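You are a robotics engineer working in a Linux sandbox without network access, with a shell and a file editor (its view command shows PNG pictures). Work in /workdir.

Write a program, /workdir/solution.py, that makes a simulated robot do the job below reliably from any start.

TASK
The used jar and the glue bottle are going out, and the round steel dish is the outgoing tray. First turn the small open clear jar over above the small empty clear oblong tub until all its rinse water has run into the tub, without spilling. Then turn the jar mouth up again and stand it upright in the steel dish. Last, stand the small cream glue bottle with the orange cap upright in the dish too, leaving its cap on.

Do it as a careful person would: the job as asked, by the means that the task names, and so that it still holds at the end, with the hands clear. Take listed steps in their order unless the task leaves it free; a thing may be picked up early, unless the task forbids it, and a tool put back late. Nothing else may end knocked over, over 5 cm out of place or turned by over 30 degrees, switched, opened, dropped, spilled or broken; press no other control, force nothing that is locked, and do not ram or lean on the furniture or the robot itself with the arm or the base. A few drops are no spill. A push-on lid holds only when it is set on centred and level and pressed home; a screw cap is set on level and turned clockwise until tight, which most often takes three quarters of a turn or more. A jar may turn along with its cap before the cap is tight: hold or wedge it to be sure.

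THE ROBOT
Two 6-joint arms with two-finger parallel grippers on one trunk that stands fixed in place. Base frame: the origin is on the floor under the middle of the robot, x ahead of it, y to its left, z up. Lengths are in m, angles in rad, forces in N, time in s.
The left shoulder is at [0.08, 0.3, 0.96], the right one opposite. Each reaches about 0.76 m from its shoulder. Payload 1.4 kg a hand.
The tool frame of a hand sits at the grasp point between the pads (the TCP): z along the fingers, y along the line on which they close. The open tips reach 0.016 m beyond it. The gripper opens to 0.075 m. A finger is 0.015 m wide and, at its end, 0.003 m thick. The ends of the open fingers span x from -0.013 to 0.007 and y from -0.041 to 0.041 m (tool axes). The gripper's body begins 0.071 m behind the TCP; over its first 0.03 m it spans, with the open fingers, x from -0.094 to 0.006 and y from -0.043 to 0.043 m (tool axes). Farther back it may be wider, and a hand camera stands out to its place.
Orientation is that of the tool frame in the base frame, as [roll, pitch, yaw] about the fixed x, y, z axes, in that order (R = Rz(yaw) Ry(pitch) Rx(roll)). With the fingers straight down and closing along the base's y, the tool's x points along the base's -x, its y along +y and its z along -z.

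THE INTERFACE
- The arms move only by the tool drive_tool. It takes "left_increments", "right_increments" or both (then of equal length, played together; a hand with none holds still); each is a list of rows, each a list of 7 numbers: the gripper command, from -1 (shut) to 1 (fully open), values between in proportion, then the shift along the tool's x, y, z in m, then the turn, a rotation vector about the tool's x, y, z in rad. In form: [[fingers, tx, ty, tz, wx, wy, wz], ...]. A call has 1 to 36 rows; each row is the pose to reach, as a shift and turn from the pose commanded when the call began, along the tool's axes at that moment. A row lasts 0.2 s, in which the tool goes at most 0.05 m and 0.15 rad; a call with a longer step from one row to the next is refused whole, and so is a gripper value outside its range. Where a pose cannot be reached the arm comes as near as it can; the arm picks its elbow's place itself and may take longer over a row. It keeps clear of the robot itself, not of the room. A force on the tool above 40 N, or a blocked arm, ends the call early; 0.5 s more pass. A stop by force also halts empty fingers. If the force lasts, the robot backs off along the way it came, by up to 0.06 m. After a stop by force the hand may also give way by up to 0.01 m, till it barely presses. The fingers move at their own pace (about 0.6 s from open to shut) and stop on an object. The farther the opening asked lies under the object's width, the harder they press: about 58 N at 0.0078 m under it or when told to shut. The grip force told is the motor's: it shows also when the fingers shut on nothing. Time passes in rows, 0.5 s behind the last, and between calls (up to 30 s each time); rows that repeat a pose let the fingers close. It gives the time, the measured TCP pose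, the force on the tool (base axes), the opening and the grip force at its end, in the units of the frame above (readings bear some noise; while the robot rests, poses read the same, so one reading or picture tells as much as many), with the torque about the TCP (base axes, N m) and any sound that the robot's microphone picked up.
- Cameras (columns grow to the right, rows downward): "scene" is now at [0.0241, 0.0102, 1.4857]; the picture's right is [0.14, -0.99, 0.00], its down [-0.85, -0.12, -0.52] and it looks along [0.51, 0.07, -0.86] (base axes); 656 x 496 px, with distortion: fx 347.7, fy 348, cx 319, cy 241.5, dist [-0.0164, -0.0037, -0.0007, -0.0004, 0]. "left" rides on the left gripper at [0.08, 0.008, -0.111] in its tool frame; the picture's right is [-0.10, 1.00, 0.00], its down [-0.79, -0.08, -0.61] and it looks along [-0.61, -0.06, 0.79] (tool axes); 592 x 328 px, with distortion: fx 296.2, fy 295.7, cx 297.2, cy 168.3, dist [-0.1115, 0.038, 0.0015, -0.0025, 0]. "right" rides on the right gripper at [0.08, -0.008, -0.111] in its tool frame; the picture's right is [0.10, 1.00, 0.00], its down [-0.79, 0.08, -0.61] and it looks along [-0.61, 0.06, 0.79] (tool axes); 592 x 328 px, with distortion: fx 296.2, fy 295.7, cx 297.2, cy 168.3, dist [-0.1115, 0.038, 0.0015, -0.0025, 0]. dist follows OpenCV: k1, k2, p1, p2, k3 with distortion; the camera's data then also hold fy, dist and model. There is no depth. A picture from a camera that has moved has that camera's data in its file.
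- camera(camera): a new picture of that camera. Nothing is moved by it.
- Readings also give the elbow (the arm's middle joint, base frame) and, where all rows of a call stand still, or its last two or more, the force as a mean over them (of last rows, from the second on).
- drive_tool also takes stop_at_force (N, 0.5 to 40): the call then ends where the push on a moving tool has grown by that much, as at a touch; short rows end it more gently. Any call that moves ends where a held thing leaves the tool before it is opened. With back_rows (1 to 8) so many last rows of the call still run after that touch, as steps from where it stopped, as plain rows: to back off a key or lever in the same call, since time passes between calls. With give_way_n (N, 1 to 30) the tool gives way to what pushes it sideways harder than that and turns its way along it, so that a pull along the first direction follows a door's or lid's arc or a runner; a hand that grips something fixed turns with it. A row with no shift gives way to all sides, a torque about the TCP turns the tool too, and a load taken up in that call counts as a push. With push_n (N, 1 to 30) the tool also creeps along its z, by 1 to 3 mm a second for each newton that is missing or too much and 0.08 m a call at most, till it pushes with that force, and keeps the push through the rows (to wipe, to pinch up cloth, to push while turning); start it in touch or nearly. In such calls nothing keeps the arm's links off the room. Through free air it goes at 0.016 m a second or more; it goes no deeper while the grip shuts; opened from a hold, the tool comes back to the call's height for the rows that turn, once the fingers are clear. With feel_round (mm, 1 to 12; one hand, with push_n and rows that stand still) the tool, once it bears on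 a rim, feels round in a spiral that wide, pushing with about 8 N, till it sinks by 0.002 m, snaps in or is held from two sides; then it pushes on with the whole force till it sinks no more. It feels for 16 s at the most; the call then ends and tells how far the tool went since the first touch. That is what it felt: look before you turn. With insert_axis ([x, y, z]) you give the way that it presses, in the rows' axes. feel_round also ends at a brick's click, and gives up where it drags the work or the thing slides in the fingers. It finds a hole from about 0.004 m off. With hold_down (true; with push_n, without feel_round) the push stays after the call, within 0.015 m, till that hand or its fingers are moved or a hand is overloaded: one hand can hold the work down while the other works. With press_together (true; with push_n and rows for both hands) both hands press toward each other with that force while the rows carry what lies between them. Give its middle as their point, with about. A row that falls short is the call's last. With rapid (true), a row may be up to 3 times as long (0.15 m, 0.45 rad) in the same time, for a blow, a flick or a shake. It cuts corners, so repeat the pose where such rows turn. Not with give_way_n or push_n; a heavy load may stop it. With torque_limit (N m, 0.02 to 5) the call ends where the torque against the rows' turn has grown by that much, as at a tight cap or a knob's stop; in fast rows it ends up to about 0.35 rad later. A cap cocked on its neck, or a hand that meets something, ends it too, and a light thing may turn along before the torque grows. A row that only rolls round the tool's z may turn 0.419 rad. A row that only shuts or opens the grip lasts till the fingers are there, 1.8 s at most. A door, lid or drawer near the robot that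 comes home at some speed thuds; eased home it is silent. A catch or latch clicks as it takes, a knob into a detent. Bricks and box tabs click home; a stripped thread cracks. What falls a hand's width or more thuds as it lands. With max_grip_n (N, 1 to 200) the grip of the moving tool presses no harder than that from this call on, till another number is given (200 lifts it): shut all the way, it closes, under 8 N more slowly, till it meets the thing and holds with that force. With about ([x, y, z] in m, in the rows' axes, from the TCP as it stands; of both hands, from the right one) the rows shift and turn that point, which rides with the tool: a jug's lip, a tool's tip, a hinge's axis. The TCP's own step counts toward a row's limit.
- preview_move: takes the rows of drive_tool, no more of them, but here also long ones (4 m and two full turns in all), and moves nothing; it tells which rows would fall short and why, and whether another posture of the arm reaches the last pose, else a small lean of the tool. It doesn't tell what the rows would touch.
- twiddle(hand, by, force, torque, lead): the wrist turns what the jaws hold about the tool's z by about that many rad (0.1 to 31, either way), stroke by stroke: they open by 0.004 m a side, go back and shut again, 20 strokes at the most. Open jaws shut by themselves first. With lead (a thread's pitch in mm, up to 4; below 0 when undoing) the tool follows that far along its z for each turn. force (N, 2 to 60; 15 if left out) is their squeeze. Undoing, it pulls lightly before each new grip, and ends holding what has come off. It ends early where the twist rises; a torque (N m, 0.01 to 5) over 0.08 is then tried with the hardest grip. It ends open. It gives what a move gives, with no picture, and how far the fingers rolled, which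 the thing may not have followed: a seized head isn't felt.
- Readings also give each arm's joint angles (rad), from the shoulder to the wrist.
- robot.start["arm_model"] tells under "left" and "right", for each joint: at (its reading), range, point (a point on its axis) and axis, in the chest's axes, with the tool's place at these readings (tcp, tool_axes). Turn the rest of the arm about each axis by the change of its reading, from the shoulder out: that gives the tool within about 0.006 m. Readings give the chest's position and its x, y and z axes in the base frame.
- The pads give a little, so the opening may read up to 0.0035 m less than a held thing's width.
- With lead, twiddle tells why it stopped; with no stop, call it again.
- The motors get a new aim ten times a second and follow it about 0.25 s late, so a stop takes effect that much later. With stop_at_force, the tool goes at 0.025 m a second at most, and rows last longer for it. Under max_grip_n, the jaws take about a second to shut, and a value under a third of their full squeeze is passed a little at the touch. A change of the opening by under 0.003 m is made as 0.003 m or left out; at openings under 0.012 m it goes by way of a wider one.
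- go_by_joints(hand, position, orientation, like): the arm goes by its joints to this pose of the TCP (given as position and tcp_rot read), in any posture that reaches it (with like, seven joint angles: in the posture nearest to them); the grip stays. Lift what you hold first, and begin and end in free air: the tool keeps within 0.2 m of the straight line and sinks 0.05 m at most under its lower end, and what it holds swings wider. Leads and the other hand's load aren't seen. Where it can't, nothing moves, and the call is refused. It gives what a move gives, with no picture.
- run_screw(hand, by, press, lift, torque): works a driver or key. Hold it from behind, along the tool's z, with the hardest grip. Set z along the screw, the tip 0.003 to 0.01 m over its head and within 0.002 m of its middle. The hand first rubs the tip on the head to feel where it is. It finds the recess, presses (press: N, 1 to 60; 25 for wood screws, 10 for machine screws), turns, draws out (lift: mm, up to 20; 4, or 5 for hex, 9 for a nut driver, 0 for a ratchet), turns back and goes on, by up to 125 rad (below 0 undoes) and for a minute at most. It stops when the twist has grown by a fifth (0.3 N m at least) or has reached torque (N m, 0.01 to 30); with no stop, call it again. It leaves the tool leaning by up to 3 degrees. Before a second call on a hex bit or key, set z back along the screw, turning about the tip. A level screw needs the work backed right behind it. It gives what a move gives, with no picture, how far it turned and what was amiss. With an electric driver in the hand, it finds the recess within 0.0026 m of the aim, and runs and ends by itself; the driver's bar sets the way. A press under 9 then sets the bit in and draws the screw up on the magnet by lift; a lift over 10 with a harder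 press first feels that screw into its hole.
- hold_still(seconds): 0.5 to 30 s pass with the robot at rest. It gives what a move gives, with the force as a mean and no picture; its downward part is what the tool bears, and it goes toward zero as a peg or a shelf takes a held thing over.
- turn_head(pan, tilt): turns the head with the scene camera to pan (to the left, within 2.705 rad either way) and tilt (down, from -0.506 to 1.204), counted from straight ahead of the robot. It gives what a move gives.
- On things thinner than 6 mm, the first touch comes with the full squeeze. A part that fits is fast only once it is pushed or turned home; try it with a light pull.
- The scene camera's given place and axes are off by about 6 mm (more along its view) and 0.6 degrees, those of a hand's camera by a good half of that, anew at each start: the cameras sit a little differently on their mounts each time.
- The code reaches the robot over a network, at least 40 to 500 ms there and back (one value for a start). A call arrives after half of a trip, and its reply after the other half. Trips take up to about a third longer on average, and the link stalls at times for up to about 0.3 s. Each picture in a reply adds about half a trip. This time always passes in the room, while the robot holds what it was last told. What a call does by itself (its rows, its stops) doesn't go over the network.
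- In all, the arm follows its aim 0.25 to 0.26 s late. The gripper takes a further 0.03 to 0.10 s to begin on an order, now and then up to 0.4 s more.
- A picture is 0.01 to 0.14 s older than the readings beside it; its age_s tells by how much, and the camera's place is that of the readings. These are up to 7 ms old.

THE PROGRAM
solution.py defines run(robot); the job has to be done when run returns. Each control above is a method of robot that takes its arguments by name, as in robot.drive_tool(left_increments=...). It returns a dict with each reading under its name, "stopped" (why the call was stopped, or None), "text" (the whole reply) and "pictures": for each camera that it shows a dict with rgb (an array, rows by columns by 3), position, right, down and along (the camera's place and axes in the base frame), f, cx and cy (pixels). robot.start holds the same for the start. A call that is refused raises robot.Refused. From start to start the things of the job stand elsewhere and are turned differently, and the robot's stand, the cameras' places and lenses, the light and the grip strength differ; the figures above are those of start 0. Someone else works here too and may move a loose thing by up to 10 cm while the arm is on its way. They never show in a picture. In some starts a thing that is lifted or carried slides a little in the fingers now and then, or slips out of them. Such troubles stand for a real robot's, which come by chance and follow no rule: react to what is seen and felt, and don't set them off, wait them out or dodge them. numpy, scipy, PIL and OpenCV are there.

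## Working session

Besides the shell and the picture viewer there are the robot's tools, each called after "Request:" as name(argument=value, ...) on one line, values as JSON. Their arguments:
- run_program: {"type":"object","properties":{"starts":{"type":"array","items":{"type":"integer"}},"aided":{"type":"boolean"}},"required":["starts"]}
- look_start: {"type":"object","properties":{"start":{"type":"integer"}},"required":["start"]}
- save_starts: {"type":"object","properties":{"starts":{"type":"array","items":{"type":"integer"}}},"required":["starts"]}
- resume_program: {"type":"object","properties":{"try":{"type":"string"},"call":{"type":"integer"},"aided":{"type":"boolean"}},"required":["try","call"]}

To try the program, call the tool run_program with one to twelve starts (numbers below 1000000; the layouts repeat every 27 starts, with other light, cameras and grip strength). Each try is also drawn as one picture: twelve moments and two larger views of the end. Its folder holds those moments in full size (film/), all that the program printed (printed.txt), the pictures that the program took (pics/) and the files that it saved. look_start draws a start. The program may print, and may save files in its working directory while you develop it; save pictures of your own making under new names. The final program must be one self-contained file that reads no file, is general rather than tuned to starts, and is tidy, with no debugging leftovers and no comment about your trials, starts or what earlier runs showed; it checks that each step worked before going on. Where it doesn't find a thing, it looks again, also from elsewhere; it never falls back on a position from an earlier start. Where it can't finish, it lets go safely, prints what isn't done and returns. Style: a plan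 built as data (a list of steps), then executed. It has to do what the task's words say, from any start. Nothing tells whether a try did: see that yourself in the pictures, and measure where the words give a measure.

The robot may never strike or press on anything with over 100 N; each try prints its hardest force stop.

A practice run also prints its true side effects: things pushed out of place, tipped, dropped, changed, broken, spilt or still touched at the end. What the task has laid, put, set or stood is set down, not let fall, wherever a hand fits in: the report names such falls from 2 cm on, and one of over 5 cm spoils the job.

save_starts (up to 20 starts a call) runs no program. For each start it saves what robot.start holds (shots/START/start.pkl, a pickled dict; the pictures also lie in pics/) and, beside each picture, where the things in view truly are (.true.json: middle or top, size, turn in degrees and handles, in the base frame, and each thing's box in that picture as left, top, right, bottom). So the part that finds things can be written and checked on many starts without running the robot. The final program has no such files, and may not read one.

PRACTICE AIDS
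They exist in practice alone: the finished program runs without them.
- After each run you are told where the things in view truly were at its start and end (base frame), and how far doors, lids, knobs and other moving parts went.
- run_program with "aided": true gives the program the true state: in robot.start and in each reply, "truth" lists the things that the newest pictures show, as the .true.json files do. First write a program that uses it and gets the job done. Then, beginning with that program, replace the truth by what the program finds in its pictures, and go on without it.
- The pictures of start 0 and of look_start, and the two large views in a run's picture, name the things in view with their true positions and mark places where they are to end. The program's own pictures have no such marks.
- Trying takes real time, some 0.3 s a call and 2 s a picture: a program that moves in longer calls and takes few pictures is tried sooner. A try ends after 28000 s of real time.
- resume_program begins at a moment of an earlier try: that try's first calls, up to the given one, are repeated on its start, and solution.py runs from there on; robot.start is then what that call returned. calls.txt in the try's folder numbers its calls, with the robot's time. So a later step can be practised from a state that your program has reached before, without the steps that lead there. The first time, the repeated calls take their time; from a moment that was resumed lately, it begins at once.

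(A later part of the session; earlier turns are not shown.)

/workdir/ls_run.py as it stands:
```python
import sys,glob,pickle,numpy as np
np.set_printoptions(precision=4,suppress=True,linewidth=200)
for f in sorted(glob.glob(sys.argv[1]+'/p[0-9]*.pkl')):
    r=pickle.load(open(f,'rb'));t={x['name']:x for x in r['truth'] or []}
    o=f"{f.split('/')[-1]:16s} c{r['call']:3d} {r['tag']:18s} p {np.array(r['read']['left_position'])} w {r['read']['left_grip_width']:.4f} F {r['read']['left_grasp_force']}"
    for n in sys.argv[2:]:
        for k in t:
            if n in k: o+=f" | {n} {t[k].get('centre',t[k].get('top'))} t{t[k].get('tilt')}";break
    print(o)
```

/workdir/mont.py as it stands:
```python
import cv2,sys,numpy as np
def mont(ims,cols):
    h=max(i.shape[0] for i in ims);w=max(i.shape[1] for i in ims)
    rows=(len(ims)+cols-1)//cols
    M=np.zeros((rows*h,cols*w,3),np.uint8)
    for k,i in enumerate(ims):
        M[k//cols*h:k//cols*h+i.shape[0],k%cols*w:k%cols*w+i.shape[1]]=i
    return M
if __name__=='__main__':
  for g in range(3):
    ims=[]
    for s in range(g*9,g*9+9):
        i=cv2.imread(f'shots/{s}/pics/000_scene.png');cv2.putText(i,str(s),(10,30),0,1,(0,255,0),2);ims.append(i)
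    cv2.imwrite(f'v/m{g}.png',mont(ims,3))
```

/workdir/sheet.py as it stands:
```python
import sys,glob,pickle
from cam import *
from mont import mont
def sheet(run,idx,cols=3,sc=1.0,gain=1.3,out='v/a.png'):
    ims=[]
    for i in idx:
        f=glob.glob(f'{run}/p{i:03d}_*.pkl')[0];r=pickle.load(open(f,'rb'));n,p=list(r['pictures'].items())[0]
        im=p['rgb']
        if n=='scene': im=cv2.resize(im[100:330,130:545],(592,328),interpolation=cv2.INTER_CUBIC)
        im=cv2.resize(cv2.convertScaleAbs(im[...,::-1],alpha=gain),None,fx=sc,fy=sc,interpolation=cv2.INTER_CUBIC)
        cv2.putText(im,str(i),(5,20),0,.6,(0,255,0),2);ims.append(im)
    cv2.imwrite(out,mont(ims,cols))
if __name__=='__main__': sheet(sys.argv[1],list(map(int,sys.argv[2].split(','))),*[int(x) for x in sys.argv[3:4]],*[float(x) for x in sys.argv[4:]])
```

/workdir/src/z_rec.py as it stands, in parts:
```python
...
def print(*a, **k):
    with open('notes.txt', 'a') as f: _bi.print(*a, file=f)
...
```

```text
start 6: the program ran to its end; ended at 116 s after 78 calls; force stops 0; side effects: none; picture: runs/010_start6/film.png
truly, at the start (base frame, m): silica gel jar middle [0.557, 0.164, 0.784], turned 131.0 degrees; dry box middle [0.605, -0.095, 0.77], turned -19.0 degrees; nut dish top [0.397, -0.058, 0.754], turned -162.0 degrees; small glue bottle middle [0.413, 0.142, 0.795], turned 104.0 degrees; grey note card middle [0.433, -0.286, 0.841], its own corners [[0.368, -0.263, 0.746], [0.492, -0.252, 0.745], [0.498, -0.303, 0.938], [0.374, -0.314, 0.939]], 29% lying open; duct tape roll middle [0.45, -0.328, 0.824], turned 0.0 degrees; glue bottle cap middle [0.413, 0.142, 0.842], turned 104.0 degrees; parts leaflet middle [0.493, -0.253, 0.849], its own corners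 [[0.361, -0.235, 0.744], [0.561, -0.343, 0.744], [0.564, -0.344, 0.954], [0.361, -0.225, 0.954]], 5% lying open; bubble mailer middle [0.493, -0.208, 0.894], its own corners [[0.394, -0.215, 0.744], [0.592, -0.215, 0.744], [0.592, -0.215, 1.044], [0.394, -0.215, 1.044]], 3% lying open; clear tool box middle [0.498, -0.282, 0.805], turned -90.0 degrees; near blue lid flap middle [0.502, -0.413, 0.841], turned to 222.0 degrees (shut 0.0, open 222.0); rear blue lid flap middle [0.494, -0.175, 0.83], turned to 258.0 degrees (shut 0.0, open 258.0); white gauge strip middle [0.468, -0.447, 0.741], its own corners [[0.432, -0.475, 0.74], [0.513, -0.439, 0.74], [0.504, -0.419, 0.74], [0.423, -0.455, 0.74]], 100% lying open; steel parts dish middle [0.397, -0.058, 0.761], turned -162.0 degrees; nozzle pack middle [0.678, 0.128, 0.749], turned -8.0 degrees; big laptop s key middle [0.504, -0.6, 0.76], slid to -0.0 (shut 0.0, open 0.002)
truly, at the end (base frame, m): silica gel jar middle [0.387, -0.073, 0.798], turned 100.0 degrees; dry box middle [0.605, -0.095, 0.77], turned -19.0 degrees; nut dish top [0.397, -0.058, 0.754], turned -162.0 degrees; small glue bottle middle [0.419, -0.022, 0.809], turned -73.0 degrees; grey note card middle [0.433, -0.286, 0.841], its own corners [[0.368, -0.263, 0.746], [0.492, -0.252, 0.744], [0.498, -0.303, 0.938], [0.374, -0.314, 0.939]], 29% lying open; duct tape roll middle [0.45, -0.328, 0.824], turned 0.0 degrees; parts leaflet middle [0.493, -0.253, 0.849], its own corners [[0.361, -0.235, 0.744], [0.561, -0.343, 0.744], [0.564, -0.344, 0.954], [0.361, -0.225, 0.954]], 5% lying open; bubble mailer middle [0.493, -0.208, 0.894], its own corners [[0.394, -0.215, 0.744], [0.592, -0.215, 0.744], [0.592, -0.215, 1.044], [0.394, -0.215,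 1.044]], 3% lying open; clear tool box middle [0.498, -0.282, 0.805], turned -90.0 degrees; near blue lid flap middle [0.502, -0.413, 0.841], turned to 222.0 degrees (shut 0.0, open 222.0); rear blue lid flap middle [0.494, -0.175, 0.83], turned to 258.0 degrees (shut 0.0, open 258.0); white gauge strip middle [0.468, -0.447, 0.741], its own corners [[0.432, -0.475, 0.74], [0.513, -0.439, 0.74], [0.504, -0.419, 0.74], [0.423, -0.455, 0.74]], 100% lying open; steel parts dish middle [0.397, -0.058, 0.761], turned -162.0 degrees; glue bottle cap middle [0.419, -0.022, 0.856], turned -73.0 degrees; big laptop s key middle [0.504, -0.6, 0.76], slid to -0.0 (shut 0.0, open 0.002); nozzle pack middle [0.678, 0.128, 0.749], turned -8.0 degrees
truly, parts that move: near blue lid flap turns from 0 (shut) to 222 (open) degrees: 222 at the start, 222 to 222 on the way, 222 at the end; rear blue lid flap turns from 0 (shut) to 258 (open) degrees: 258 at the start, 258 to 258 on the way, 258 at the end; big laptop s key slides from 0 (shut) to 2 (open) mm: -0 at the start, -0 to -0 on the way, -0 at the end; small printer arm slides from 6 (shut) to -130 (open) mm: -0 at the start, -0 to -0 on the way, -0 at the end; small printer start button slides from 0 (shut) to 2 (open) mm: -0 at the start, -0 to -0 on the way, -0 at the end; small printer head slides from -90 (shut) to 20 (open) mm: 0 at the start, 0 to 0 on the way, 0 at the end

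start 7: the program ran to its end; ended at 87 s after 74 calls; force stops 0; side effects: none; picture: runs/010_start7/film.png
truly, at the start (base frame, m): silica gel jar middle [0.38, 0.171, 0.784], turned 72.0 degrees; dry box middle [0.544, -0.001, 0.77], turned -117.0 degrees; nut dish top [0.341, -0.009, 0.754], turned -127.0 degrees; small glue bottle middle [0.275, 0.184, 0.795], turned 114.0 degrees; near blue lid flap middle [0.452, -0.363, 0.841], turned to 222.0 degrees (shut 0.0, open 222.0); duct tape roll middle [0.4, -0.278, 0.824], turned 0.0 degrees; white gauge strip middle [0.418, -0.397, 0.741], its own corners [[0.382, -0.425, 0.74], [0.463, -0.389, 0.74], [0.454, -0.369, 0.74], [0.373, -0.405, 0.74]], 100% lying open; glue bottle cap middle [0.275, 0.184, 0.842], turned 114.0 degrees; grey note card middle [0.383, -0.238, 0.842], its own corners [[0.318, -0.217, 0.745], [0.442, -0.207, 0.744], [0.447, -0.253, 0.939], [0.323, -0.263, 0.94]], 27% lying open; big laptop s key middle [0.454, -0.55, 0.76], slid to -0.0 (shut 0.0, open 0.002); clear tool box middle [0.448, -0.232, 0.805], turned -90.0 degrees; big laptop power button middle [0.524, -0.513, 0.76], slid to -0.0 (shut 0.0, open 0.001); parts leaflet middle [0.443, -0.203, 0.849], its own corners [[0.311, -0.185, 0.744], [0.511, -0.293, 0.744], [0.514, -0.294, 0.954], [0.311, -0.175, 0.954]], 5% lying open; big laptop space key middle [0.419, -0.618, 0.76], slid to -0.0 (shut 0.0, open 0.002); bubble mailer middle [0.443, -0.158, 0.894], its own corners [[0.344, -0.165, 0.744], [0.542, -0.165, 0.744], [0.542, -0.165, 1.044], [0.344, -0.165, 1.044]], 3% lying open; big laptop middle [0.43, -0.663, 0.751], turned -89.0 degrees
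truly, at the end (base frame, m): silica gel jar middle [0.361, 0.014, 0.798], turned 38.0 degrees; dry box middle [0.544, -0.001, 0.77], turned -117.0 degrees; nut dish top [0.341, -0.009, 0.754], turned -127.0 degrees; small glue bottle middle [0.321, -0.027, 0.809], turned 94.0 degrees; near blue lid flap middle [0.452, -0.363, 0.841], turned to 222.0 degrees (shut 0.0, open 222.0); duct tape roll middle [0.4, -0.278, 0.824], turned 0.0 degrees; white gauge strip middle [0.418, -0.397, 0.741], its own corners [[0.382, -0.425, 0.74], [0.463, -0.389, 0.74], [0.454, -0.369, 0.74], [0.373, -0.405, 0.74]], 100% lying open; grey note card middle [0.383, -0.238, 0.842], its own corners [[0.318, -0.217, 0.745], [0.442, -0.207, 0.744], [0.447, -0.253, 0.939], [0.323, -0.263, 0.94]], 27% lying open; big laptop s key middle [0.454, -0.55, 0.76], slid to -0.0 (shut 0.0, open 0.002); clear tool box middle [0.448, -0.232, 0.805], turned -90.0 degrees; big laptop power button middle [0.524, -0.513, 0.76], slid to -0.0 (shut 0.0, open 0.001); parts leaflet middle [0.443, -0.203, 0.849], its own corners [[0.311, -0.185, 0.744], [0.511, -0.293, 0.744], [0.514, -0.294, 0.954], [0.311, -0.175, 0.954]], 5% lying open; big laptop space key middle [0.419, -0.618, 0.76], slid to -0.0 (shut 0.0, open 0.002); bubble mailer middle [0.443, -0.158, 0.894], its own corners [[0.344, -0.165, 0.744], [0.542, -0.165, 0.744], [0.542, -0.165, 1.044], [0.344, -0.165, 1.044]], 3% lying open; big laptop middle [0.43, -0.663, 0.751], turned -89.0 degrees; rear blue lid flap middle [0.444, -0.125, 0.83], turned to 258.0 degrees (shut 0.0, open 258.0)
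truly, parts that move: near blue lid flap turns from 0 (shut) to 222 (open) degrees: 222 at the start, 222 to 222 on the way, 222 at the end; big laptop s key slides from 0 (shut) to 2 (open) mm: -0 at the start, -0 to -0 on the way, -0 at the end; big laptop power button slides from 0 (shut) to 1 (open) mm: -0 at the start, -0 to -0 on the way, -0 at the end; big laptop space key slides from 0 (shut) to 2 (open) mm: -0 at the start, -0 to -0 on the way, -0 at the end; small printer start button slides from 0 (shut) to 2 (open) mm: -0 at the start, -0 to -0 on the way, -0 at the end; rear blue lid flap turns from 0 (shut) to 258 (open) degrees: 258 at the start, 258 to 258 on the way, 258 at the end

start 8: the program ran to its end; ended at 290 s after 191 calls; force stops 0; side effects: none; picture: runs/010_start8/film.png
truly, at the start (base frame, m): silica gel jar middle [0.488, 0.161, 0.784], turned -174.0 degrees; dry box middle [0.568, -0.068, 0.77], turned -112.0 degrees; nut dish top [0.365, -0.068, 0.754], turned 119.0 degrees; small glue bottle middle [0.429, 0.087, 0.795], turned -27.0 degrees; grey note card middle [0.383, -0.285, 0.84], its own corners [[0.317, -0.261, 0.746], [0.441, -0.248, 0.745], [0.448, -0.303, 0.936], [0.324, -0.315, 0.938]], 31% lying open; duct tape roll middle [0.4, -0.328, 0.824], turned 0.0 degrees; parts leaflet middle [0.443, -0.253, 0.849], its own corners [[0.311, -0.235, 0.744], [0.511, -0.343, 0.744], [0.515, -0.344, 0.954], [0.311, -0.225, 0.954]], 5% lying open; bubble mailer middle [0.443, -0.208, 0.894], its own corners [[0.344, -0.215, 0.744], [0.542, -0.215, 0.744], [0.542, -0.215, 1.044], [0.344, -0.215, 1.044]], 3% lying open; clear tool box middle [0.448, -0.282, 0.805], turned -90.0 degrees; near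 blue lid flap middle [0.452, -0.413, 0.841], turned to 222.0 degrees (shut 0.0, open 222.0); rear blue lid flap middle [0.444, -0.175, 0.83], turned to 258.0 degrees (shut 0.0, open 258.0); glue bottle cap middle [0.429, 0.087, 0.842], turned -27.0 degrees; white gauge strip middle [0.418, -0.447, 0.741], its own corners [[0.382, -0.475, 0.74], [0.463, -0.439, 0.74], [0.454, -0.419, 0.74], [0.373, -0.455, 0.74]], 100% lying open; steel parts dish middle [0.365, -0.068, 0.761], turned 119.0 degrees; nozzle pack middle [0.628, 0.128, 0.749], turned -8.0 degrees; big laptop escape key middle [0.504, -0.549, 0.76], slid to -0.0 (shut 0.0, open 0.002)
truly, at the end (base frame, m): silica gel jar middle [0.353, -0.078, 0.798], turned 157.0 degrees; dry box middle [0.578, -0.067, 0.77], turned -120.0 degrees; nut dish top [0.365, -0.068, 0.754], turned 119.0 degrees; small glue bottle middle [0.391, -0.031, 0.809], turned 145.0 degrees; grey note card middle [0.383, -0.285, 0.84], its own corners [[0.317, -0.261, 0.746], [0.441, -0.248, 0.745], [0.448, -0.303, 0.936], [0.324, -0.315, 0.938]], 31% lying open; duct tape roll middle [0.4, -0.328, 0.824], turned 0.0 degrees; parts leaflet middle [0.443, -0.253, 0.849], its own corners [[0.311, -0.235, 0.744], [0.511, -0.343, 0.744], [0.515, -0.344, 0.954], [0.311, -0.225, 0.954]], 6% lying open; bubble mailer middle [0.443, -0.208, 0.894], its own corners [[0.344, -0.215, 0.744], [0.542, -0.215, 0.744], [0.542, -0.215, 1.044], [0.344, -0.215, 1.044]], 3% lying open; clear tool box middle [0.448, -0.282, 0.805], turned -90.0 degrees; near blue lid flap middle [0.452, -0.413, 0.841], turned to 222.0 degrees (shut 0.0, open 222.0); rear blue lid flap middle [0.444, -0.175, 0.83], turned to 258.0 degrees (shut 0.0, open 258.0); white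 gauge strip middle [0.418, -0.447, 0.741], its own corners [[0.382, -0.475, 0.74], [0.463, -0.439, 0.74], [0.454, -0.419, 0.74], [0.373, -0.455, 0.74]], 100% lying open; steel parts dish middle [0.365, -0.068, 0.761], turned 119.0 degrees; glue bottle cap middle [0.391, -0.031, 0.856], turned 145.0 degrees; big laptop escape key middle [0.504, -0.549, 0.76], slid to -0.0 (shut 0.0, open 0.002); nozzle pack middle [0.628, 0.128, 0.749], turned -8.0 degrees
truly, parts that move: near blue lid flap turns from 0 (shut) to 222 (open) degrees: 222 at the start, 222 to 222 on the way, 222 at the end; rear blue lid flap turns from 0 (shut) to 258 (open) degrees: 258 at the start, 258 to 258 on the way, 258 at the end; big laptop escape key slides from 0 (shut) to 2 (open) mm: -0 at the start, -0 to -0 on the way, -0 at the end; small printer start button slides from 0 (shut) to 2 (open) mm: -0 at the start, -0 to -0 on the way, -0 at the end; small printer arm slides from 6 (shut) to -130 (open) mm: -0 at the start, -0 to -0 on the way, -0 at the end; big laptop s key slides from 0 (shut) to 2 (open) mm: -0 at the start, -0 to -0 on the way, -0 at the end

start 9: the program ran to its end; ended at 104 s after 113 calls; force stops 0; side effects: bead jar is still touched; picture: runs/010_start9/film.png
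truly, at the start (base frame, m): silica gel jar middle [0.467, 0.16, 0.784], turned -109.0 degrees; dry box middle [0.574, 0.009, 0.77], turned 177.0 degrees; nut dish top [0.335, -0.069, 0.754], turned -94.0 degrees; small glue bottle middle [0.298, 0.18, 0.795], turned -111.0 degrees; grey note card middle [0.382, -0.284, 0.84], its own corners [[0.316, -0.259, 0.746], [0.44, -0.246, 0.745], [0.448, -0.303, 0.936], [0.324, -0.315, 0.937]], 32% lying open; duct tape roll middle [0.4, -0.328, 0.824], turned 0.0 degrees; parts leaflet middle [0.443, -0.253, 0.849], its own corners [[0.311, -0.235, 0.744], [0.511, -0.343, 0.744], [0.515, -0.344, 0.954], [0.311, -0.225, 0.954]], 6% lying open; glue bottle cap middle [0.298, 0.18, 0.842], turned -111.0 degrees; bubble mailer middle [0.443, -0.208, 0.894], its own corners [[0.344, -0.215, 0.744], [0.542, -0.215, 0.744], [0.542, -0.215, 1.044], [0.344, -0.215, 1.044]], 3% lying open; clear tool box middle [0.448, -0.282, 0.805], turned -90.0 degrees; near blue lid flap middle [0.452, -0.413, 0.841], turned to 222.0 degrees (shut 0.0, open 222.0); rear blue lid flap middle [0.444, -0.175, 0.83], turned to 258.0 degrees (shut 0.0, open 258.0); white gauge strip middle [0.418, -0.447, 0.741], its own corners [[0.382, -0.475, 0.74], [0.463, -0.439, 0.74], [0.454, -0.419, 0.74], [0.373, -0.455, 0.74]], 100% lying open; steel parts dish middle [0.335, -0.069, 0.761], turned -94.0 degrees; nozzle pack middle [0.628, 0.128, 0.749], turned -8.0 degrees; big laptop escape key middle [0.504, -0.549, 0.76], slid to -0.0 (shut 0.0, open 0.002)
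truly, at the end (base frame, m): silica gel jar middle [0.319, -0.073, 0.822], turned -152.0 degrees; dry box middle [0.574, 0.009, 0.77], turned 177.0 degrees; nut dish top [0.335, -0.069, 0.754], turned -94.0 degrees; small glue bottle middle [0.298, 0.18, 0.795], turned -111.0 degrees; grey note card middle [0.382, -0.284, 0.84], its own corners [[0.316, -0.259, 0.746], [0.44, -0.246, 0.745], [0.448, -0.303, 0.936], [0.324, -0.315, 0.937]], 32% lying open; steel parts dish middle [0.335, -0.069, 0.761], turned -94.0 degrees; duct tape roll middle [0.4, -0.328, 0.824], turned 0.0 degrees; parts leaflet middle [0.443, -0.253, 0.849], its own corners [[0.311, -0.235, 0.744], [0.511, -0.343, 0.744], [0.515, -0.344, 0.954], [0.311, -0.225, 0.954]], 5% lying open; rear blue lid flap middle [0.444, -0.175, 0.83], turned to 258.0 degrees (shut 0.0, open 258.0); bubble mailer middle [0.443, -0.208, 0.894], its own corners [[0.344, -0.215, 0.744], [0.542, -0.215, 0.744], [0.542, -0.215, 1.044], [0.344, -0.215, 1.044]], 3% lying open; clear tool box middle [0.448, -0.282, 0.805], turned -90.0 degrees; near blue lid flap middle [0.452, -0.413, 0.841], turned to 222.0 degrees (shut 0.0, open 222.0); white gauge strip middle [0.418, -0.447, 0.741], its own corners [[0.382, -0.475, 0.74], [0.463, -0.439, 0.74], [0.454, -0.419, 0.74], [0.373, -0.455, 0.74]], 100% lying open; glue bottle cap middle [0.298, 0.18, 0.842], turned -111.0 degrees; big laptop escape key middle [0.504, -0.549, 0.76], slid to -0.0 (shut 0.0, open 0.002); big laptop s key middle [0.454, -0.6, 0.76], slid to -0.0 (shut 0.0, open 0.002)
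truly, parts that move: near blue lid flap turns from 0 (shut) to 222 (open) degrees: 222 at the start, 222 to 222 on the way, 222 at the end; rear blue lid flap turns from 0 (shut) to 258 (open) degrees: 258 at the start, 258 to 258 on the way, 258 at the end; big laptop escape key slides from 0 (shut) to 2 (open) mm: -0 at the start, -0 to -0 on the way, -0 at the end; small printer start button slides from 0 (shut) to 2 (open) mm: -0 at the start, -0 to -0 on the way, -0 at the end; small printer arm slides from 6 (shut) to -130 (open) mm: -0 at the start, -0 to -0 on the way, -0 at the end; big laptop s key slides from 0 (shut) to 2 (open) mm: -0 at the start, -0 to -0 on the way, -0 at the end

start 10: the program crashed; ended at 57 s after 32 calls; force stops 0; side effects: bead jar tipped; picture: runs/010_start10/film.png
truly, at the start (base frame, m): silica gel jar middle [0.509, 0.22, 0.784], turned 138.0 degrees; dry box middle [0.538, -0.003, 0.77], turned 64.0 degrees; nut dish top [0.337, 0.004, 0.754], turned 86.0 degrees; small glue bottle middle [0.395, 0.138, 0.795], turned 14.0 degrees; near blue lid flap middle [0.452, -0.363, 0.841], turned to 222.0 degrees (shut 0.0, open 222.0); duct tape roll middle [0.4, -0.278, 0.824], turned 0.0 degrees; white gauge strip middle [0.418, -0.397, 0.741], its own corners [[0.382, -0.425, 0.74], [0.463, -0.389, 0.74], [0.454, -0.369, 0.74], [0.373, -0.405, 0.74]], 100% lying open; glue bottle cap middle [0.395, 0.138, 0.842], turned 14.0 degrees; grey note card middle [0.383, -0.238, 0.842], its own corners [[0.318, -0.217, 0.745], [0.442, -0.207, 0.744], [0.447, -0.253, 0.939], [0.323, -0.263, 0.94]], 27% lying open; big laptop s key middle [0.454, -0.55, 0.76], slid to -0.0 (shut 0.0, open 0.002);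 clear tool box middle [0.448, -0.232, 0.805], turned -90.0 degrees; parts leaflet middle [0.443, -0.203, 0.849], its own corners [[0.311, -0.185, 0.744], [0.511, -0.293, 0.744], [0.514, -0.294, 0.954], [0.311, -0.175, 0.954]], 5% lying open; big laptop space key middle [0.419, -0.618, 0.76], slid to -0.0 (shut 0.0, open 0.002); bubble mailer middle [0.443, -0.158, 0.894], its own corners [[0.344, -0.165, 0.744], [0.542, -0.165, 0.744], [0.542, -0.165, 1.044], [0.344, -0.165, 1.044]], 3% lying open; fuse case middle [0.555, -0.244, 0.774], turned -90.0 degrees; rear blue lid flap middle [0.444, -0.125, 0.83], turned to 258.0 degrees (shut 0.0, open 258.0)
truly, at the end (base frame, m): silica gel jar middle [0.38, -0.008, 0.802], turned 69.0 degrees; dry box middle [0.538, -0.003, 0.77], turned 64.0 degrees; nut dish top [0.337, 0.004, 0.754], turned 86.0 degrees; small glue bottle middle [0.395, 0.138, 0.795], turned 14.0 degrees; near blue lid flap middle [0.452, -0.363, 0.841], turned to 222.0 degrees (shut 0.0, open 222.0); duct tape roll middle [0.4, -0.278, 0.824], turned 0.0 degrees; white gauge strip middle [0.418, -0.397, 0.741], its own corners [[0.382, -0.425, 0.74], [0.463, -0.389, 0.74], [0.454, -0.369, 0.74], [0.373, -0.405, 0.74]], 100% lying open; steel parts dish middle [0.337, 0.004, 0.761], turned 86.0 degrees; grey note card middle [0.383, -0.238, 0.842], its own corners [[0.318, -0.217, 0.745], [0.442, -0.207, 0.744], [0.447, -0.253, 0.939], [0.323, -0.263, 0.94]], 27% lying open; glue bottle cap middle [0.395, 0.138, 0.842], turned 14.0 degrees; rear blue lid flap middle [0.444, -0.125, 0.83], turned to 258.0 degrees (shut 0.0, open 258.0); bubble mailer middle [0.443, -0.158, 0.894], its own corners [[0.344, -0.165, 0.744], [0.542, -0.165, 0.744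], [0.542, -0.165, 1.044], [0.344, -0.165, 1.044]], 3% lying open; big laptop s key middle [0.454, -0.55, 0.76], slid to -0.0 (shut 0.0, open 0.002); clear tool box middle [0.448, -0.232, 0.805], turned -90.0 degrees; parts leaflet middle [0.443, -0.203, 0.849], its own corners [[0.311, -0.185, 0.744], [0.511, -0.293, 0.744], [0.514, -0.294, 0.954], [0.311, -0.175, 0.954]], 5% lying open; rail oil can middle [0.582, -0.242, 0.859], turned 0.0 degrees
truly, parts that move: near blue lid flap turns from 0 (shut) to 222 (open) degrees: 222 at the start, 222 to 222 on the way, 222 at the end; big laptop s key slides from 0 (shut) to 2 (open) mm: -0 at the start, -0 to -0 on the way, -0 at the end; big laptop space key slides from 0 (shut) to 2 (open) mm: -0 at the start, -0 to -0 on the way, -0 at the end; rear blue lid flap turns from 0 (shut) to 258 (open) degrees: 258 at the start, 258 to 258 on the way, 258 at the end; small printer start button slides from 0 (shut) to 2 (open) mm: -0 at the start, -0 to -0 on the way, -0 at the end
Traceback (most recent call last):
  File "solution.py", line 585, in run
    action(job, *args)
    ~~~~~~^^^^^^^^^^^^
  File "solution.py", line 540, in stand
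    self.travel(np.r_[places['dish'][:2] + off, DISH_FLOOR_Z + 0.10] - R @ self.load.foot, R)
    ~~~~~~~~~~~^^^^^^^^^^^^^^^^^^^^^^^^^^^^^^^^^^^^^^^^^^^^^^^^^^^^^^^^^^^^^^^^^^^^^^^^^^^^^^
  File "solution.py", line 458, in travel
    self.hand.follow(*self.arm.pose(route(self.arm, self.hand.aim, (p, R), self.balls(), blocks)), **pace)
    ~~~~~~~~~~~~~~~~^^^^^^^^^^^^^^^^^^^^^^^^^^^^^^^^^^^^^^^^^^^^^^^^^^^^^^^^^^^^^^^^^^^^^^^^^^^^^^^^^^^^^^
  File "solution.py", line 277, in follow
    self.drive(poses + poses[-1:] * dwell)
    ~~~~~~~~~~^^^^^^^^^^^^^^^^^^^^^^^^^^^^
  File "solution.py", line 261, in drive
    raise Trouble(f"the arm did not arrive ({reply['stopped'] or 'it fell short'})")
<run_path>.Trouble: the arm did not arrive (stopped in row 14 (left hand): the held thing left the tool; the commanded pose is now the measured one)

During handling of the above exception, another exception occurred:

Traceback (most recent call last):
  File "solution.py", line 630, in run
    try: _run(rec)
         ~~~~^^^^^
  File "solution.py", line 589, in run
    job.recover()
    ~~~~~~~~~~~^^
  File "solution.py", line 563, in recover
    self.hand.drive([self.hand.aim])
    ~~~~~~~~~~~~~~~^^^^^^^^^^^^^^^^^
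  File "solution.py", line 261, in drive
    raise Trouble(f"the arm did not arrive ({reply['stopped'] or 'it fell short'})")
<run_path>.Trouble: the arm did not arrive (stopped in row 1 (left hand): the held thing left the tool; the commanded pose is now the measured one)

start 11: the program crashed; ended at 103 s after 77 calls; force stops 0; side effects: glue bottle is still touched; picture: runs/010_start11/film.png
truly, at the start (base frame, m): silica gel jar middle [0.438, 0.143, 0.784], turned 107.0 degrees; dry box middle [0.606, -0.011, 0.77], turned -147.0 degrees; nut dish top [0.389, 0.004, 0.754], turned 88.0 degrees; small glue bottle middle [0.347, 0.198, 0.795], turned 121.0 degrees; glue bottle cap middle [0.347, 0.198, 0.842], turned 121.0 degrees; grey note card middle [0.433, -0.287, 0.841], its own corners [[0.367, -0.267, 0.746], [0.492, -0.256, 0.744], [0.498, -0.303, 0.939], [0.373, -0.313, 0.94]], 27% lying open; duct tape roll middle [0.45, -0.328, 0.824], turned 0.0 degrees; parts leaflet middle [0.493, -0.253, 0.849], its own corners [[0.361, -0.235, 0.744], [0.561, -0.343, 0.744], [0.564, -0.344, 0.954], [0.361, -0.225, 0.954]], 5% lying open; bubble mailer middle [0.493, -0.208, 0.894], its own corners [[0.394, -0.215, 0.744], [0.592, -0.215, 0.744], [0.592, -0.215, 1.044], [0.394, -0.215, 1.044]], 3% lying open; clear tool box middle [0.498, -0.282, 0.805], turned -90.0 degrees; near blue lid flap middle [0.502, -0.413, 0.841], turned to 222.0 degrees (shut 0.0, open 222.0); rear blue lid flap middle [0.494, -0.175, 0.83], turned to 258.0 degrees (shut 0.0, open 258.0); white gauge strip middle [0.468, -0.447, 0.741], its own corners [[0.432, -0.475, 0.74], [0.513, -0.439, 0.74], [0.504, -0.419, 0.74], [0.423, -0.455, 0.74]],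 100% lying open; steel parts dish middle [0.389, 0.004, 0.761], turned 88.0 degrees; nozzle pack middle [0.678, 0.128, 0.749], turned -8.0 degrees; big laptop s key middle [0.504, -0.6, 0.76], slid to -0.0 (shut 0.0, open 0.002)
truly, at the end (base frame, m): silica gel jar middle [0.38, -0.002, 0.798], turned -103.0 degrees; dry box middle [0.606, -0.011, 0.77], turned -147.0 degrees; nut dish top [0.389, 0.004, 0.754], turned 87.0 degrees; small glue bottle middle [0.423, 0.03, 0.822], turned -99.0 degrees; glue bottle cap middle [0.423, 0.029, 0.87], turned -99.0 degrees; steel parts dish middle [0.389, 0.004, 0.761], turned 87.0 degrees; grey note card middle [0.433, -0.287, 0.841], its own corners [[0.367, -0.267, 0.746], [0.492, -0.256, 0.744], [0.498, -0.303, 0.939], [0.373, -0.313, 0.94]], 27% lying open; duct tape roll middle [0.45, -0.328, 0.824], turned 0.0 degrees; parts leaflet middle [0.493, -0.253, 0.849], its own corners [[0.361, -0.235, 0.744], [0.561, -0.343, 0.744], [0.564, -0.344, 0.954], [0.361, -0.225, 0.954]], 5% lying open; bubble mailer middle [0.493, -0.208, 0.894], its own corners [[0.394, -0.215, 0.744], [0.592, -0.215, 0.744], [0.592, -0.215, 1.044], [0.394, -0.215, 1.044]], 3% lying open; clear tool box middle [0.498, -0.282, 0.805], turned -90.0 degrees; rear blue lid flap middle [0.494, -0.175, 0.83], turned to 258.0 degrees (shut 0.0, open 258.0); near blue lid flap middle [0.502, -0.413, 0.841], turned to 222.0 degrees (shut 0.0, open 222.0); white gauge strip middle [0.468, -0.447, 0.741], its own corners [[0.432, -0.475, 0.74], [0.513, -0.439, 0.74], [0.504, -0.419, 0.74], [0.423, -0.455, 0.74]], 100% lying open; nozzle pack middle [0.678, 0.128, 0.749], turned -8.0 degrees; wooden spreader middle [0.746, 0.165, 0.741], turned -86.0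 degrees
truly, parts that move: near blue lid flap turns from 0 (shut) to 222 (open) degrees: 222 at the start, 222 to 222 on the way, 222 at the end; rear blue lid flap turns from 0 (shut) to 258 (open) degrees: 258 at the start, 258 to 258 on the way, 258 at the end; big laptop s key slides from 0 (shut) to 2 (open) mm: -0 at the start, -0 to -0 on the way, -0 at the end; small printer start button slides from 0 (shut) to 2 (open) mm: -0 at the start, -0 to -0 on the way, -0 at the end; small printer arm slides from 6 (shut) to -130 (open) mm: -0 at the start, -0 to -0 on the way, -0 at the end
Traceback (most recent call last):
  File "solution.py", line 585, in run
    action(job, *args)
    ~~~~~~^^^^^^^^^^^^
  File "solution.py", line 547, in stand
    self.hand.shift(-0.004 * UP, 0.03)
    ~~~~~~~~~~~~~~~^^^^^^^^^^^^^^^^^^^
  File "solution.py", line 281, in shift
    self.follow([self.aim[0] + by], [self.aim[1]], speed)
    ~~~~~~~~~~~^^^^^^^^^^^^^^^^^^^^^^^^^^^^^^^^^^^^^^^^^^
  File "solution.py", line 277, in follow
    self.drive(poses + poses[-1:] * dwell)
    ~~~~~~~~~~^^^^^^^^^^^^^^^^^^^^^^^^^^^^
  File "solution.py", line 261, in drive
    raise Trouble(f"the arm did not arrive ({reply['stopped'] or 'it fell short'})")
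<run_path>.Trouble: the arm did not arrive (it fell short)

During handling of the above exception, another exception occurred:

Traceback (most recent call last):
  File "solution.py", line 630, in run
    try: _run(rec)
         ~~~~^^^^^
  File "solution.py", line 589, in run
    job.recover()
    ~~~~~~~~~~~^^
  File "solution.py", line 569, in recover
    self.hand.shift(UP * max(0.9 - self.hand.p[2], 0.01))
    ~~~~~~~~~~~~~~~^^^^^^^^^^^^^^^^^^^^^^^^^^^^^^^^^^^^^^
  File "solution.py", line 281, in shift
    self.follow([self.aim[0] + by], [self.aim[1]], speed)
    ~~~~~~~~~~~^^^^^^^^^^^^^^^^^^^^^^^^^^^^^^^^^^^^^^^^^^
  File "solution.py", line 277, in follow
    self.drive(poses + poses[-1:] * dwell)
    ~~~~~~~~~~^^^^^^^^^^^^^^^^^^^^^^^^^^^^
  File "solution.py", line 261, in drive
    raise Trouble(f"the arm did not arrive ({reply['stopped'] or 'it fell short'})")
<run_path>.Trouble: the arm did not arrive (it fell short)

start 12: the program ran to its end; ended at 133 s after 112 calls; force stops 0; side effects: glue bottle tipped; picture: runs/010_start12/film.png
truly, at the start (base frame, m): silica gel jar middle [0.553, 0.192, 0.784], turned 81.0 degrees; dry box middle [0.558, -0.005, 0.77], turned -88.0 degrees; nut dish top [0.374, 0.099, 0.754], turned 169.0 degrees; small glue bottle middle [0.37, 0.216, 0.795], turned -180.0 degrees; glue bottle cap middle [0.37, 0.216, 0.842], turned -180.0 degrees; grey note card middle [0.436, -0.234, 0.84], its own corners [[0.37, -0.21, 0.746], [0.494, -0.197, 0.744], [0.501, -0.253, 0.936], [0.377, -0.265, 0.938]], 32% lying open; duct tape roll middle [0.45, -0.278, 0.824], turned 0.0 degrees; parts leaflet middle [0.493, -0.203, 0.849], its own corners [[0.361, -0.185, 0.744], [0.561, -0.293, 0.744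], [0.564, -0.294, 0.954], [0.361, -0.175, 0.954]], 5% lying open; bubble mailer middle [0.493, -0.158, 0.894], its own corners [[0.394, -0.165, 0.744], [0.592, -0.165, 0.744], [0.592, -0.165, 1.044], [0.394, -0.165, 1.044]], 3% lying open; clear tool box middle [0.498, -0.232, 0.805], turned -90.0 degrees; rear blue lid flap middle [0.494, -0.125, 0.83], turned to 258.0 degrees (shut 0.0, open 258.0); near blue lid flap middle [0.502, -0.363, 0.841], turned to 222.0 degrees (shut 0.0, open 222.0); steel parts dish middle [0.374, 0.099, 0.761], turned 169.0 degrees; white gauge strip middle [0.468, -0.397, 0.741], its own corners [[0.432, -0.425, 0.74], [0.513, -0.389, 0.74], [0.504, -0.369, 0.74], [0.423, -0.405, 0.74]], 100% lying open; nozzle pack middle [0.678, 0.178, 0.749], turned -8.0 degrees; big laptop escape key middle [0.554, -0.499, 0.76], slid to -0.0 (shut 0.0, open 0.002)
truly, at the end (base frame, m): silica gel jar middle [0.346, 0.115, 0.798], turned -156.0 degrees; dry box middle [0.558, -0.005, 0.77], turned -88.0 degrees; nut dish top [0.372, 0.099, 0.754], turned 171.0 degrees; small glue bottle middle [0.414, 0.065, 0.792], turned 65.0 degrees; grey note card middle [0.436, -0.234, 0.84], its own corners [[0.37, -0.21, 0.746], [0.494, -0.197, 0.744], [0.501, -0.253, 0.936], [0.377, -0.265, 0.938]], 32% lying open; duct tape roll middle [0.45, -0.278, 0.824], turned 0.0 degrees; parts leaflet middle [0.493, -0.203, 0.849], its own corners [[0.361, -0.185, 0.744], [0.561, -0.293, 0.744], [0.564, -0.294, 0.954], [0.361, -0.175, 0.954]], 5% lying open; bubble mailer middle [0.493, -0.158, 0.894], its own corners [[0.394, -0.165, 0.744], [0.592, -0.165, 0.744], [0.592, -0.165, 1.044], [0.394, -0.165, 1.044]], 3% lying open; clear tool box middle [0.498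, -0.232, 0.805], turned -90.0 degrees; rear blue lid flap middle [0.494, -0.125, 0.83], turned to 258.0 degrees (shut 0.0, open 258.0); near blue lid flap middle [0.502, -0.363, 0.841], turned to 222.0 degrees (shut 0.0, open 222.0); white gauge strip middle [0.468, -0.397, 0.741], its own corners [[0.432, -0.425, 0.74], [0.513, -0.389, 0.74], [0.504, -0.369, 0.74], [0.423, -0.405, 0.74]], 100% lying open; steel parts dish middle [0.372, 0.099, 0.761], turned 171.0 degrees; glue bottle cap middle [0.442, 0.033, 0.813], turned 65.0 degrees; nozzle pack middle [0.678, 0.178, 0.749], turned -8.0 degrees; big laptop escape key middle [0.554, -0.499, 0.76], slid to -0.0 (shut 0.0, open 0.002)
truly, parts that move: rear blue lid flap turns from 0 (shut) to 258 (open) degrees: 258 at the start, 258 to 258 on the way, 258 at the end; near blue lid flap turns from 0 (shut) to 222 (open) degrees: 222 at the start, 222 to 222 on the way, 222 at the end; big laptop escape key slides from 0 (shut) to 2 (open) mm: -0 at the start, -0 to -0 on the way, -0 at the end; small printer start button slides from 0 (shut) to 2 (open) mm: -0 at the start, -0 to -0 on the way, -0 at the end; big laptop s key slides from 0 (shut) to 2 (open) mm: -0 at the start, -0 to -0 on the way, -0 at the end; big laptop space key slides from 0 (shut) to 2 (open) mm: -0 at the start, -0 to -0 on the way, -0 at the end
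```

```bash
cd /workdir; for s in 2 3 5 6 7 8 9 10 11 12; do echo "#### $s"; grep -v '^  down\|^lag\|^width\|^==' runs/010_start$s/notes.txt | cut -c1-170 | head -24; done
```

```text
#### 2
jar merit 0.0175 pitch 131
bottle merit 0.0132 pitch 75
#### 3
jar merit 0.0177 pitch 131
   * moved silica gel jar [ 0.374 -0.002  0.799] -> [0.375 0.001 0.798] tilt 0 call 43
bottle merit 0.0138 pitch 75
#### 5
jar merit 0.0179 pitch 131
   * moved silica gel jar [0.397 0.024 0.8  ] -> [0.397 0.027 0.798] tilt 0 call 43
   * moved silica gel jar [0.397 0.027 0.798] -> [0.395 0.03  0.798] tilt 0 call 45
bottle merit 0.0118 pitch 75
   * moved silica gel jar [0.395 0.03  0.798] -> [0.393 0.035 0.798] tilt 0 call 63
#### 6
jar merit 0.0176 pitch 131
bottle merit 0.0139 pitch 105
#### 7
jar merit 0.0175 pitch 131
bottle merit 0.0113 pitch 90
#### 8
jar merit 0.0178 pitch 131
   * moved dry box [ 0.568 -0.068  0.77 ] -> [ 0.577 -0.067  0.77 ] tilt 0 call 24
bottle merit 0.0128 pitch 90
trouble: the hand does not settle
trouble: the hand does not settle
#### 9
jar merit 0.0178 pitch 131
   * moved silica gel jar [0.467 0.16  0.784] -> [0.459 0.159 0.784] tilt 0 call 14
   * stopped 14 stopped in row 8 (left hand): the held thing left the tool; the commanded pose is now the measured one | time: 16.6 left_position: [0.4641, 0.1593, 0.8638
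trouble: the arm did not arrive (stopped in row 8 (left hand): the held thing left the tool; the commanded pose is now the measured one)
lost 0.0
jar merit 0.0179 pitch 131
trouble: the hand does not settle
trouble: the hand does not settle
trouble: the hand does not settle
not done stand jar
#### 10
jar merit 0.0178 pitch 131
   * moved silica gel jar [0.583 0.017 0.863] -> [ 0.38  -0.008  0.802] tilt 56 call 31
   * stopped 31 stopped in row 14 (left hand): the held thing left the tool; the commanded pose is now the measured one | time: 56.3 left_position: [0.3262, -0.01, 0.9034
   *  31 heard: thud
trouble: the arm did not arrive (stopped in row 14 (left hand): the held thing left the tool; the commanded pose is now the measured one)
   * stopped 32 stopped in row 1 (left hand): the held thing left the tool; the commanded pose is now the measured one | time: 57.1 left_position: [0.3262, -0.0101, 0.903
#### 11
jar merit 0.016 pitch 131
bottle merit 0.013 pitch 90
trouble: the arm did not arrive (it fell short)
#### 12
jar merit 0.0177 pitch 131
   * moved silica gel jar [0.367 0.095 0.805] -> [0.368 0.103 0.798] tilt 0 call 50
bottle merit 0.0125 pitch 90
trouble: the hand does not settle
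   * moved silica gel jar [0.367 0.104 0.798] -> [0.363 0.106 0.798] tilt 0 call 87
   * moved silica gel jar [0.363 0.106 0.798] -> [0.354 0.111 0.798] tilt 0 call 90
   * moved silica gel jar [0.354 0.111 0.798] -> [0.34  0.117 0.801] tilt 10 call 91
   * moved silica gel jar [0.34  0.117 0.801] -> [0.346 0.116 0.798] tilt 0 call 92
   * moved silica gel jar [0.343 0.116 0.8  ] -> [0.337 0.119 0.802] tilt 14 call 97
   * moved silica gel jar [0.339 0.117 0.801] -> [0.342 0.116 0.8  ] tilt 7 call 103
```

```bash
cd /workdir; python3 ls_run.py runs/010_start10 jar; cat > lg.py <<'E'
import sys,pickle,numpy as np
np.set_printoptions(precision=4,suppress=True,linewidth=220)
log,st=pickle.load(open(sys.argv[1]+'/log.pkl','rb'))
a,b=int(sys.argv[2]),int(sys.argv[3])
for c,n,k,r in log:
    if a<=c<=b:
        rows=k.get('left_increments',[[0]*7])
        print(c,n[:5],len(rows),np.round(rows[-1],4),f"t{r['time']} p{r['left_position']} rot{r['left_tcp_rot']} F{r['left_ft_force']} w{r['left_grip_width']} g{r['left_grasp_force']}",(r['stopped'] or '')[:30])
E
python3 lg.py runs/010_start10 10 33; python3 sheet.py runs/010_start10 5,6,7,10,12,14 3 1.0
```

```text
p001_scene.pkl   c  2 survey             p [0.398  0.2969 0.8859] w 0.0750 F 0.0 | jar [0.509, 0.22, 0.784] t0
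p002_scene.pkl   c  5 jar hover          p [0.5077 0.2186 0.8877] w 0.0750 F 0.0 | jar [0.509, 0.22, 0.784] t0
p003_left.pkl    c  6 jar 0.1            p [0.5077 0.2186 0.8877] w 0.0750 F 0.0 | jar [0.509, 0.22, 0.784] t0
p004_left.pkl    c  9 jar 0.04           p [0.5082 0.2207 0.8235] w 0.0750 F 0.0 | jar [0.509, 0.22, 0.784] t0
p005_left.pkl    c 11 jar 0              p [0.5095 0.2204 0.7875] w 0.0750 F 0.0 | jar [0.509, 0.22, 0.784] t0
p006_left.pkl    c 13 jar gripped        p [0.5097 0.2193 0.7867] w 0.0617 F 49.3 | jar [0.509, 0.22, 0.784] t0
p007_left.pkl    c 15 jar lifted         p [0.5049 0.2188 0.8624] w 0.0617 F 50.1 | jar [0.504, 0.219, 0.859] t2
p008_scene.pkl   c 16 before pour        p [0.5049 0.2188 0.8624] w 0.0617 F 50.1 | jar [0.504, 0.219, 0.859] t2
p009_scene.pkl   c 18 pre-pour           p [0.5765 0.0241 0.8898] w 0.0617 F 49.5 | jar [0.578, 0.028, 0.882] t44
p010_left.pkl    c 19 pre-pour           p [0.5765 0.0241 0.8898] w 0.0617 F 49.5 | jar [0.578, 0.028, 0.882] t44
p011_scene.pkl   c 24 mid pour           p [ 0.5834 -0.0055  0.853 ] w 0.0617 F 49.8 | jar [0.589, -0.002, 0.849] t91
p012_left.pkl    c 25 mid pour           p [ 0.5834 -0.0055  0.853 ] w 0.0617 F 49.8 | jar [0.589, -0.002, 0.849] t91
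p013_scene.pkl   c 27 end pour           p [ 0.5497 -0.0114  0.928 ] w 0.0614 F 48.7 | jar [0.555, -0.011, 0.931] t142
p014_left.pkl    c 28 end pour           p [ 0.5497 -0.0114  0.928 ] w 0.0614 F 48.7 | jar [0.555, -0.011, 0.931] t142
p015_scene.pkl   c 30 jar before dish    p [0.5823 0.0157 0.8712] w 0.0614 F 49.1 | jar [0.583, 0.017, 0.863] t45
10 drive 6 [ 1.     -0.024  -0.0007  0.0288  0.      0.      0.    ] t14.9 p[0.5095, 0.2204, 0.7875] rot[-3.129, -0.708, -1.496] F[-4.8, -0.9, 2.9] w0.075 g0.0 
12 drive 2 [-1.  0.  0.  0.  0.  0.  0.] t16.8 p[0.5097, 0.2193, 0.7867] rot[-3.128, -0.712, -1.494] F[-0.4, 0.5, 1.4] w0.0617 g49.3 
14 drive 8 [-1.      0.059   0.     -0.0679  0.      0.      0.    ] t19.7 p[0.5049, 0.2188, 0.8624] rot[3.112, -0.714, -1.464] F[3.3, 0.2, -3.3] w0.0617 g50.1 
17 drive 11 [-1.      0.1784 -0.057   0.1067  0.4602 -0.3734  0.5725] t25.1 p[0.5765, 0.0241, 0.8898] rot[-2.515, -0.164, -1.927] F[-1.1, 1.2, -3.1] w0.0617 g49.5 
20 drive 4 [-1.     -0.0003  0.0005  0.0122  0.      0.      0.    ] t27.7 p[0.5837, 0.02, 0.8968] rot[-2.483, -0.164, -1.932] F[-4.3, 2.6, -0.9] w0.0617 g50.3 
21 drive 4 [-1.     -0.0027  0.0111  0.0122  0.      0.      0.    ] t29.4 p[0.5869, 0.0187, 0.8869] rot[-2.466, -0.166, -1.936] F[0.9, 0.5, 0.8] w0.0617 g49.6 
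22 drive 3 [-1.     -0.0011  0.0076  0.0024  0.      0.      0.    ] t30.9 p[0.5825, 0.0209, 0.8759] rot[-2.475, -0.166, -1.934] F[0.7, -0.4, 0.3] w0.0617 g49.5 
23 drive 18 [-1.      0.0231  0.0019  0.0202  0.4013 -0.103   1.0123] t35.3 p[0.5834, -0.0055, 0.853] rot[-2.222, 0.639, -2.562] F[3.3, -1.4, -1.6] w0.0617 g49.8 
26 drive 34 [-1.     -0.0219 -0.0542 -0.0615  0.2705 -0.6342  0.7752] t43.9 p[0.5497, -0.0114, 0.928] rot[-0.014, 1.409, -0.581] F[3.1, -1.8, -3.8] w0.0614 g48.7 
29 drive 22 [-1.      0.0611  0.0441  0.0023 -0.9666  0.7417 -1.6344] t50.1 p[0.5823, 0.0157, 0.8712] rot[-2.477, -0.166, -1.939] F[8.8, -4.3, -1.6] w0.0614 g49.1 
31 drive 14 [-1.      0.1221  0.1828 -0.1472 -0.8279  0.6574  0.1949] t56.3 p[0.3262, -0.01, 0.9034] rot[-3.116, -0.698, -2.37] F[0.8, 0.8, -1.1] w0.0 g38.5 stopped in row 14 (left hand):
32 drive 1 [-1.  0.  0.  0.  0.  0.  0.] t57.1 p[0.3262, -0.0101, 0.9034] rot[-3.116, -0.698, -2.37] F[0.0, 1.2, 0.0] w0.0 g38.3 stopped in row 1 (left hand): 
```

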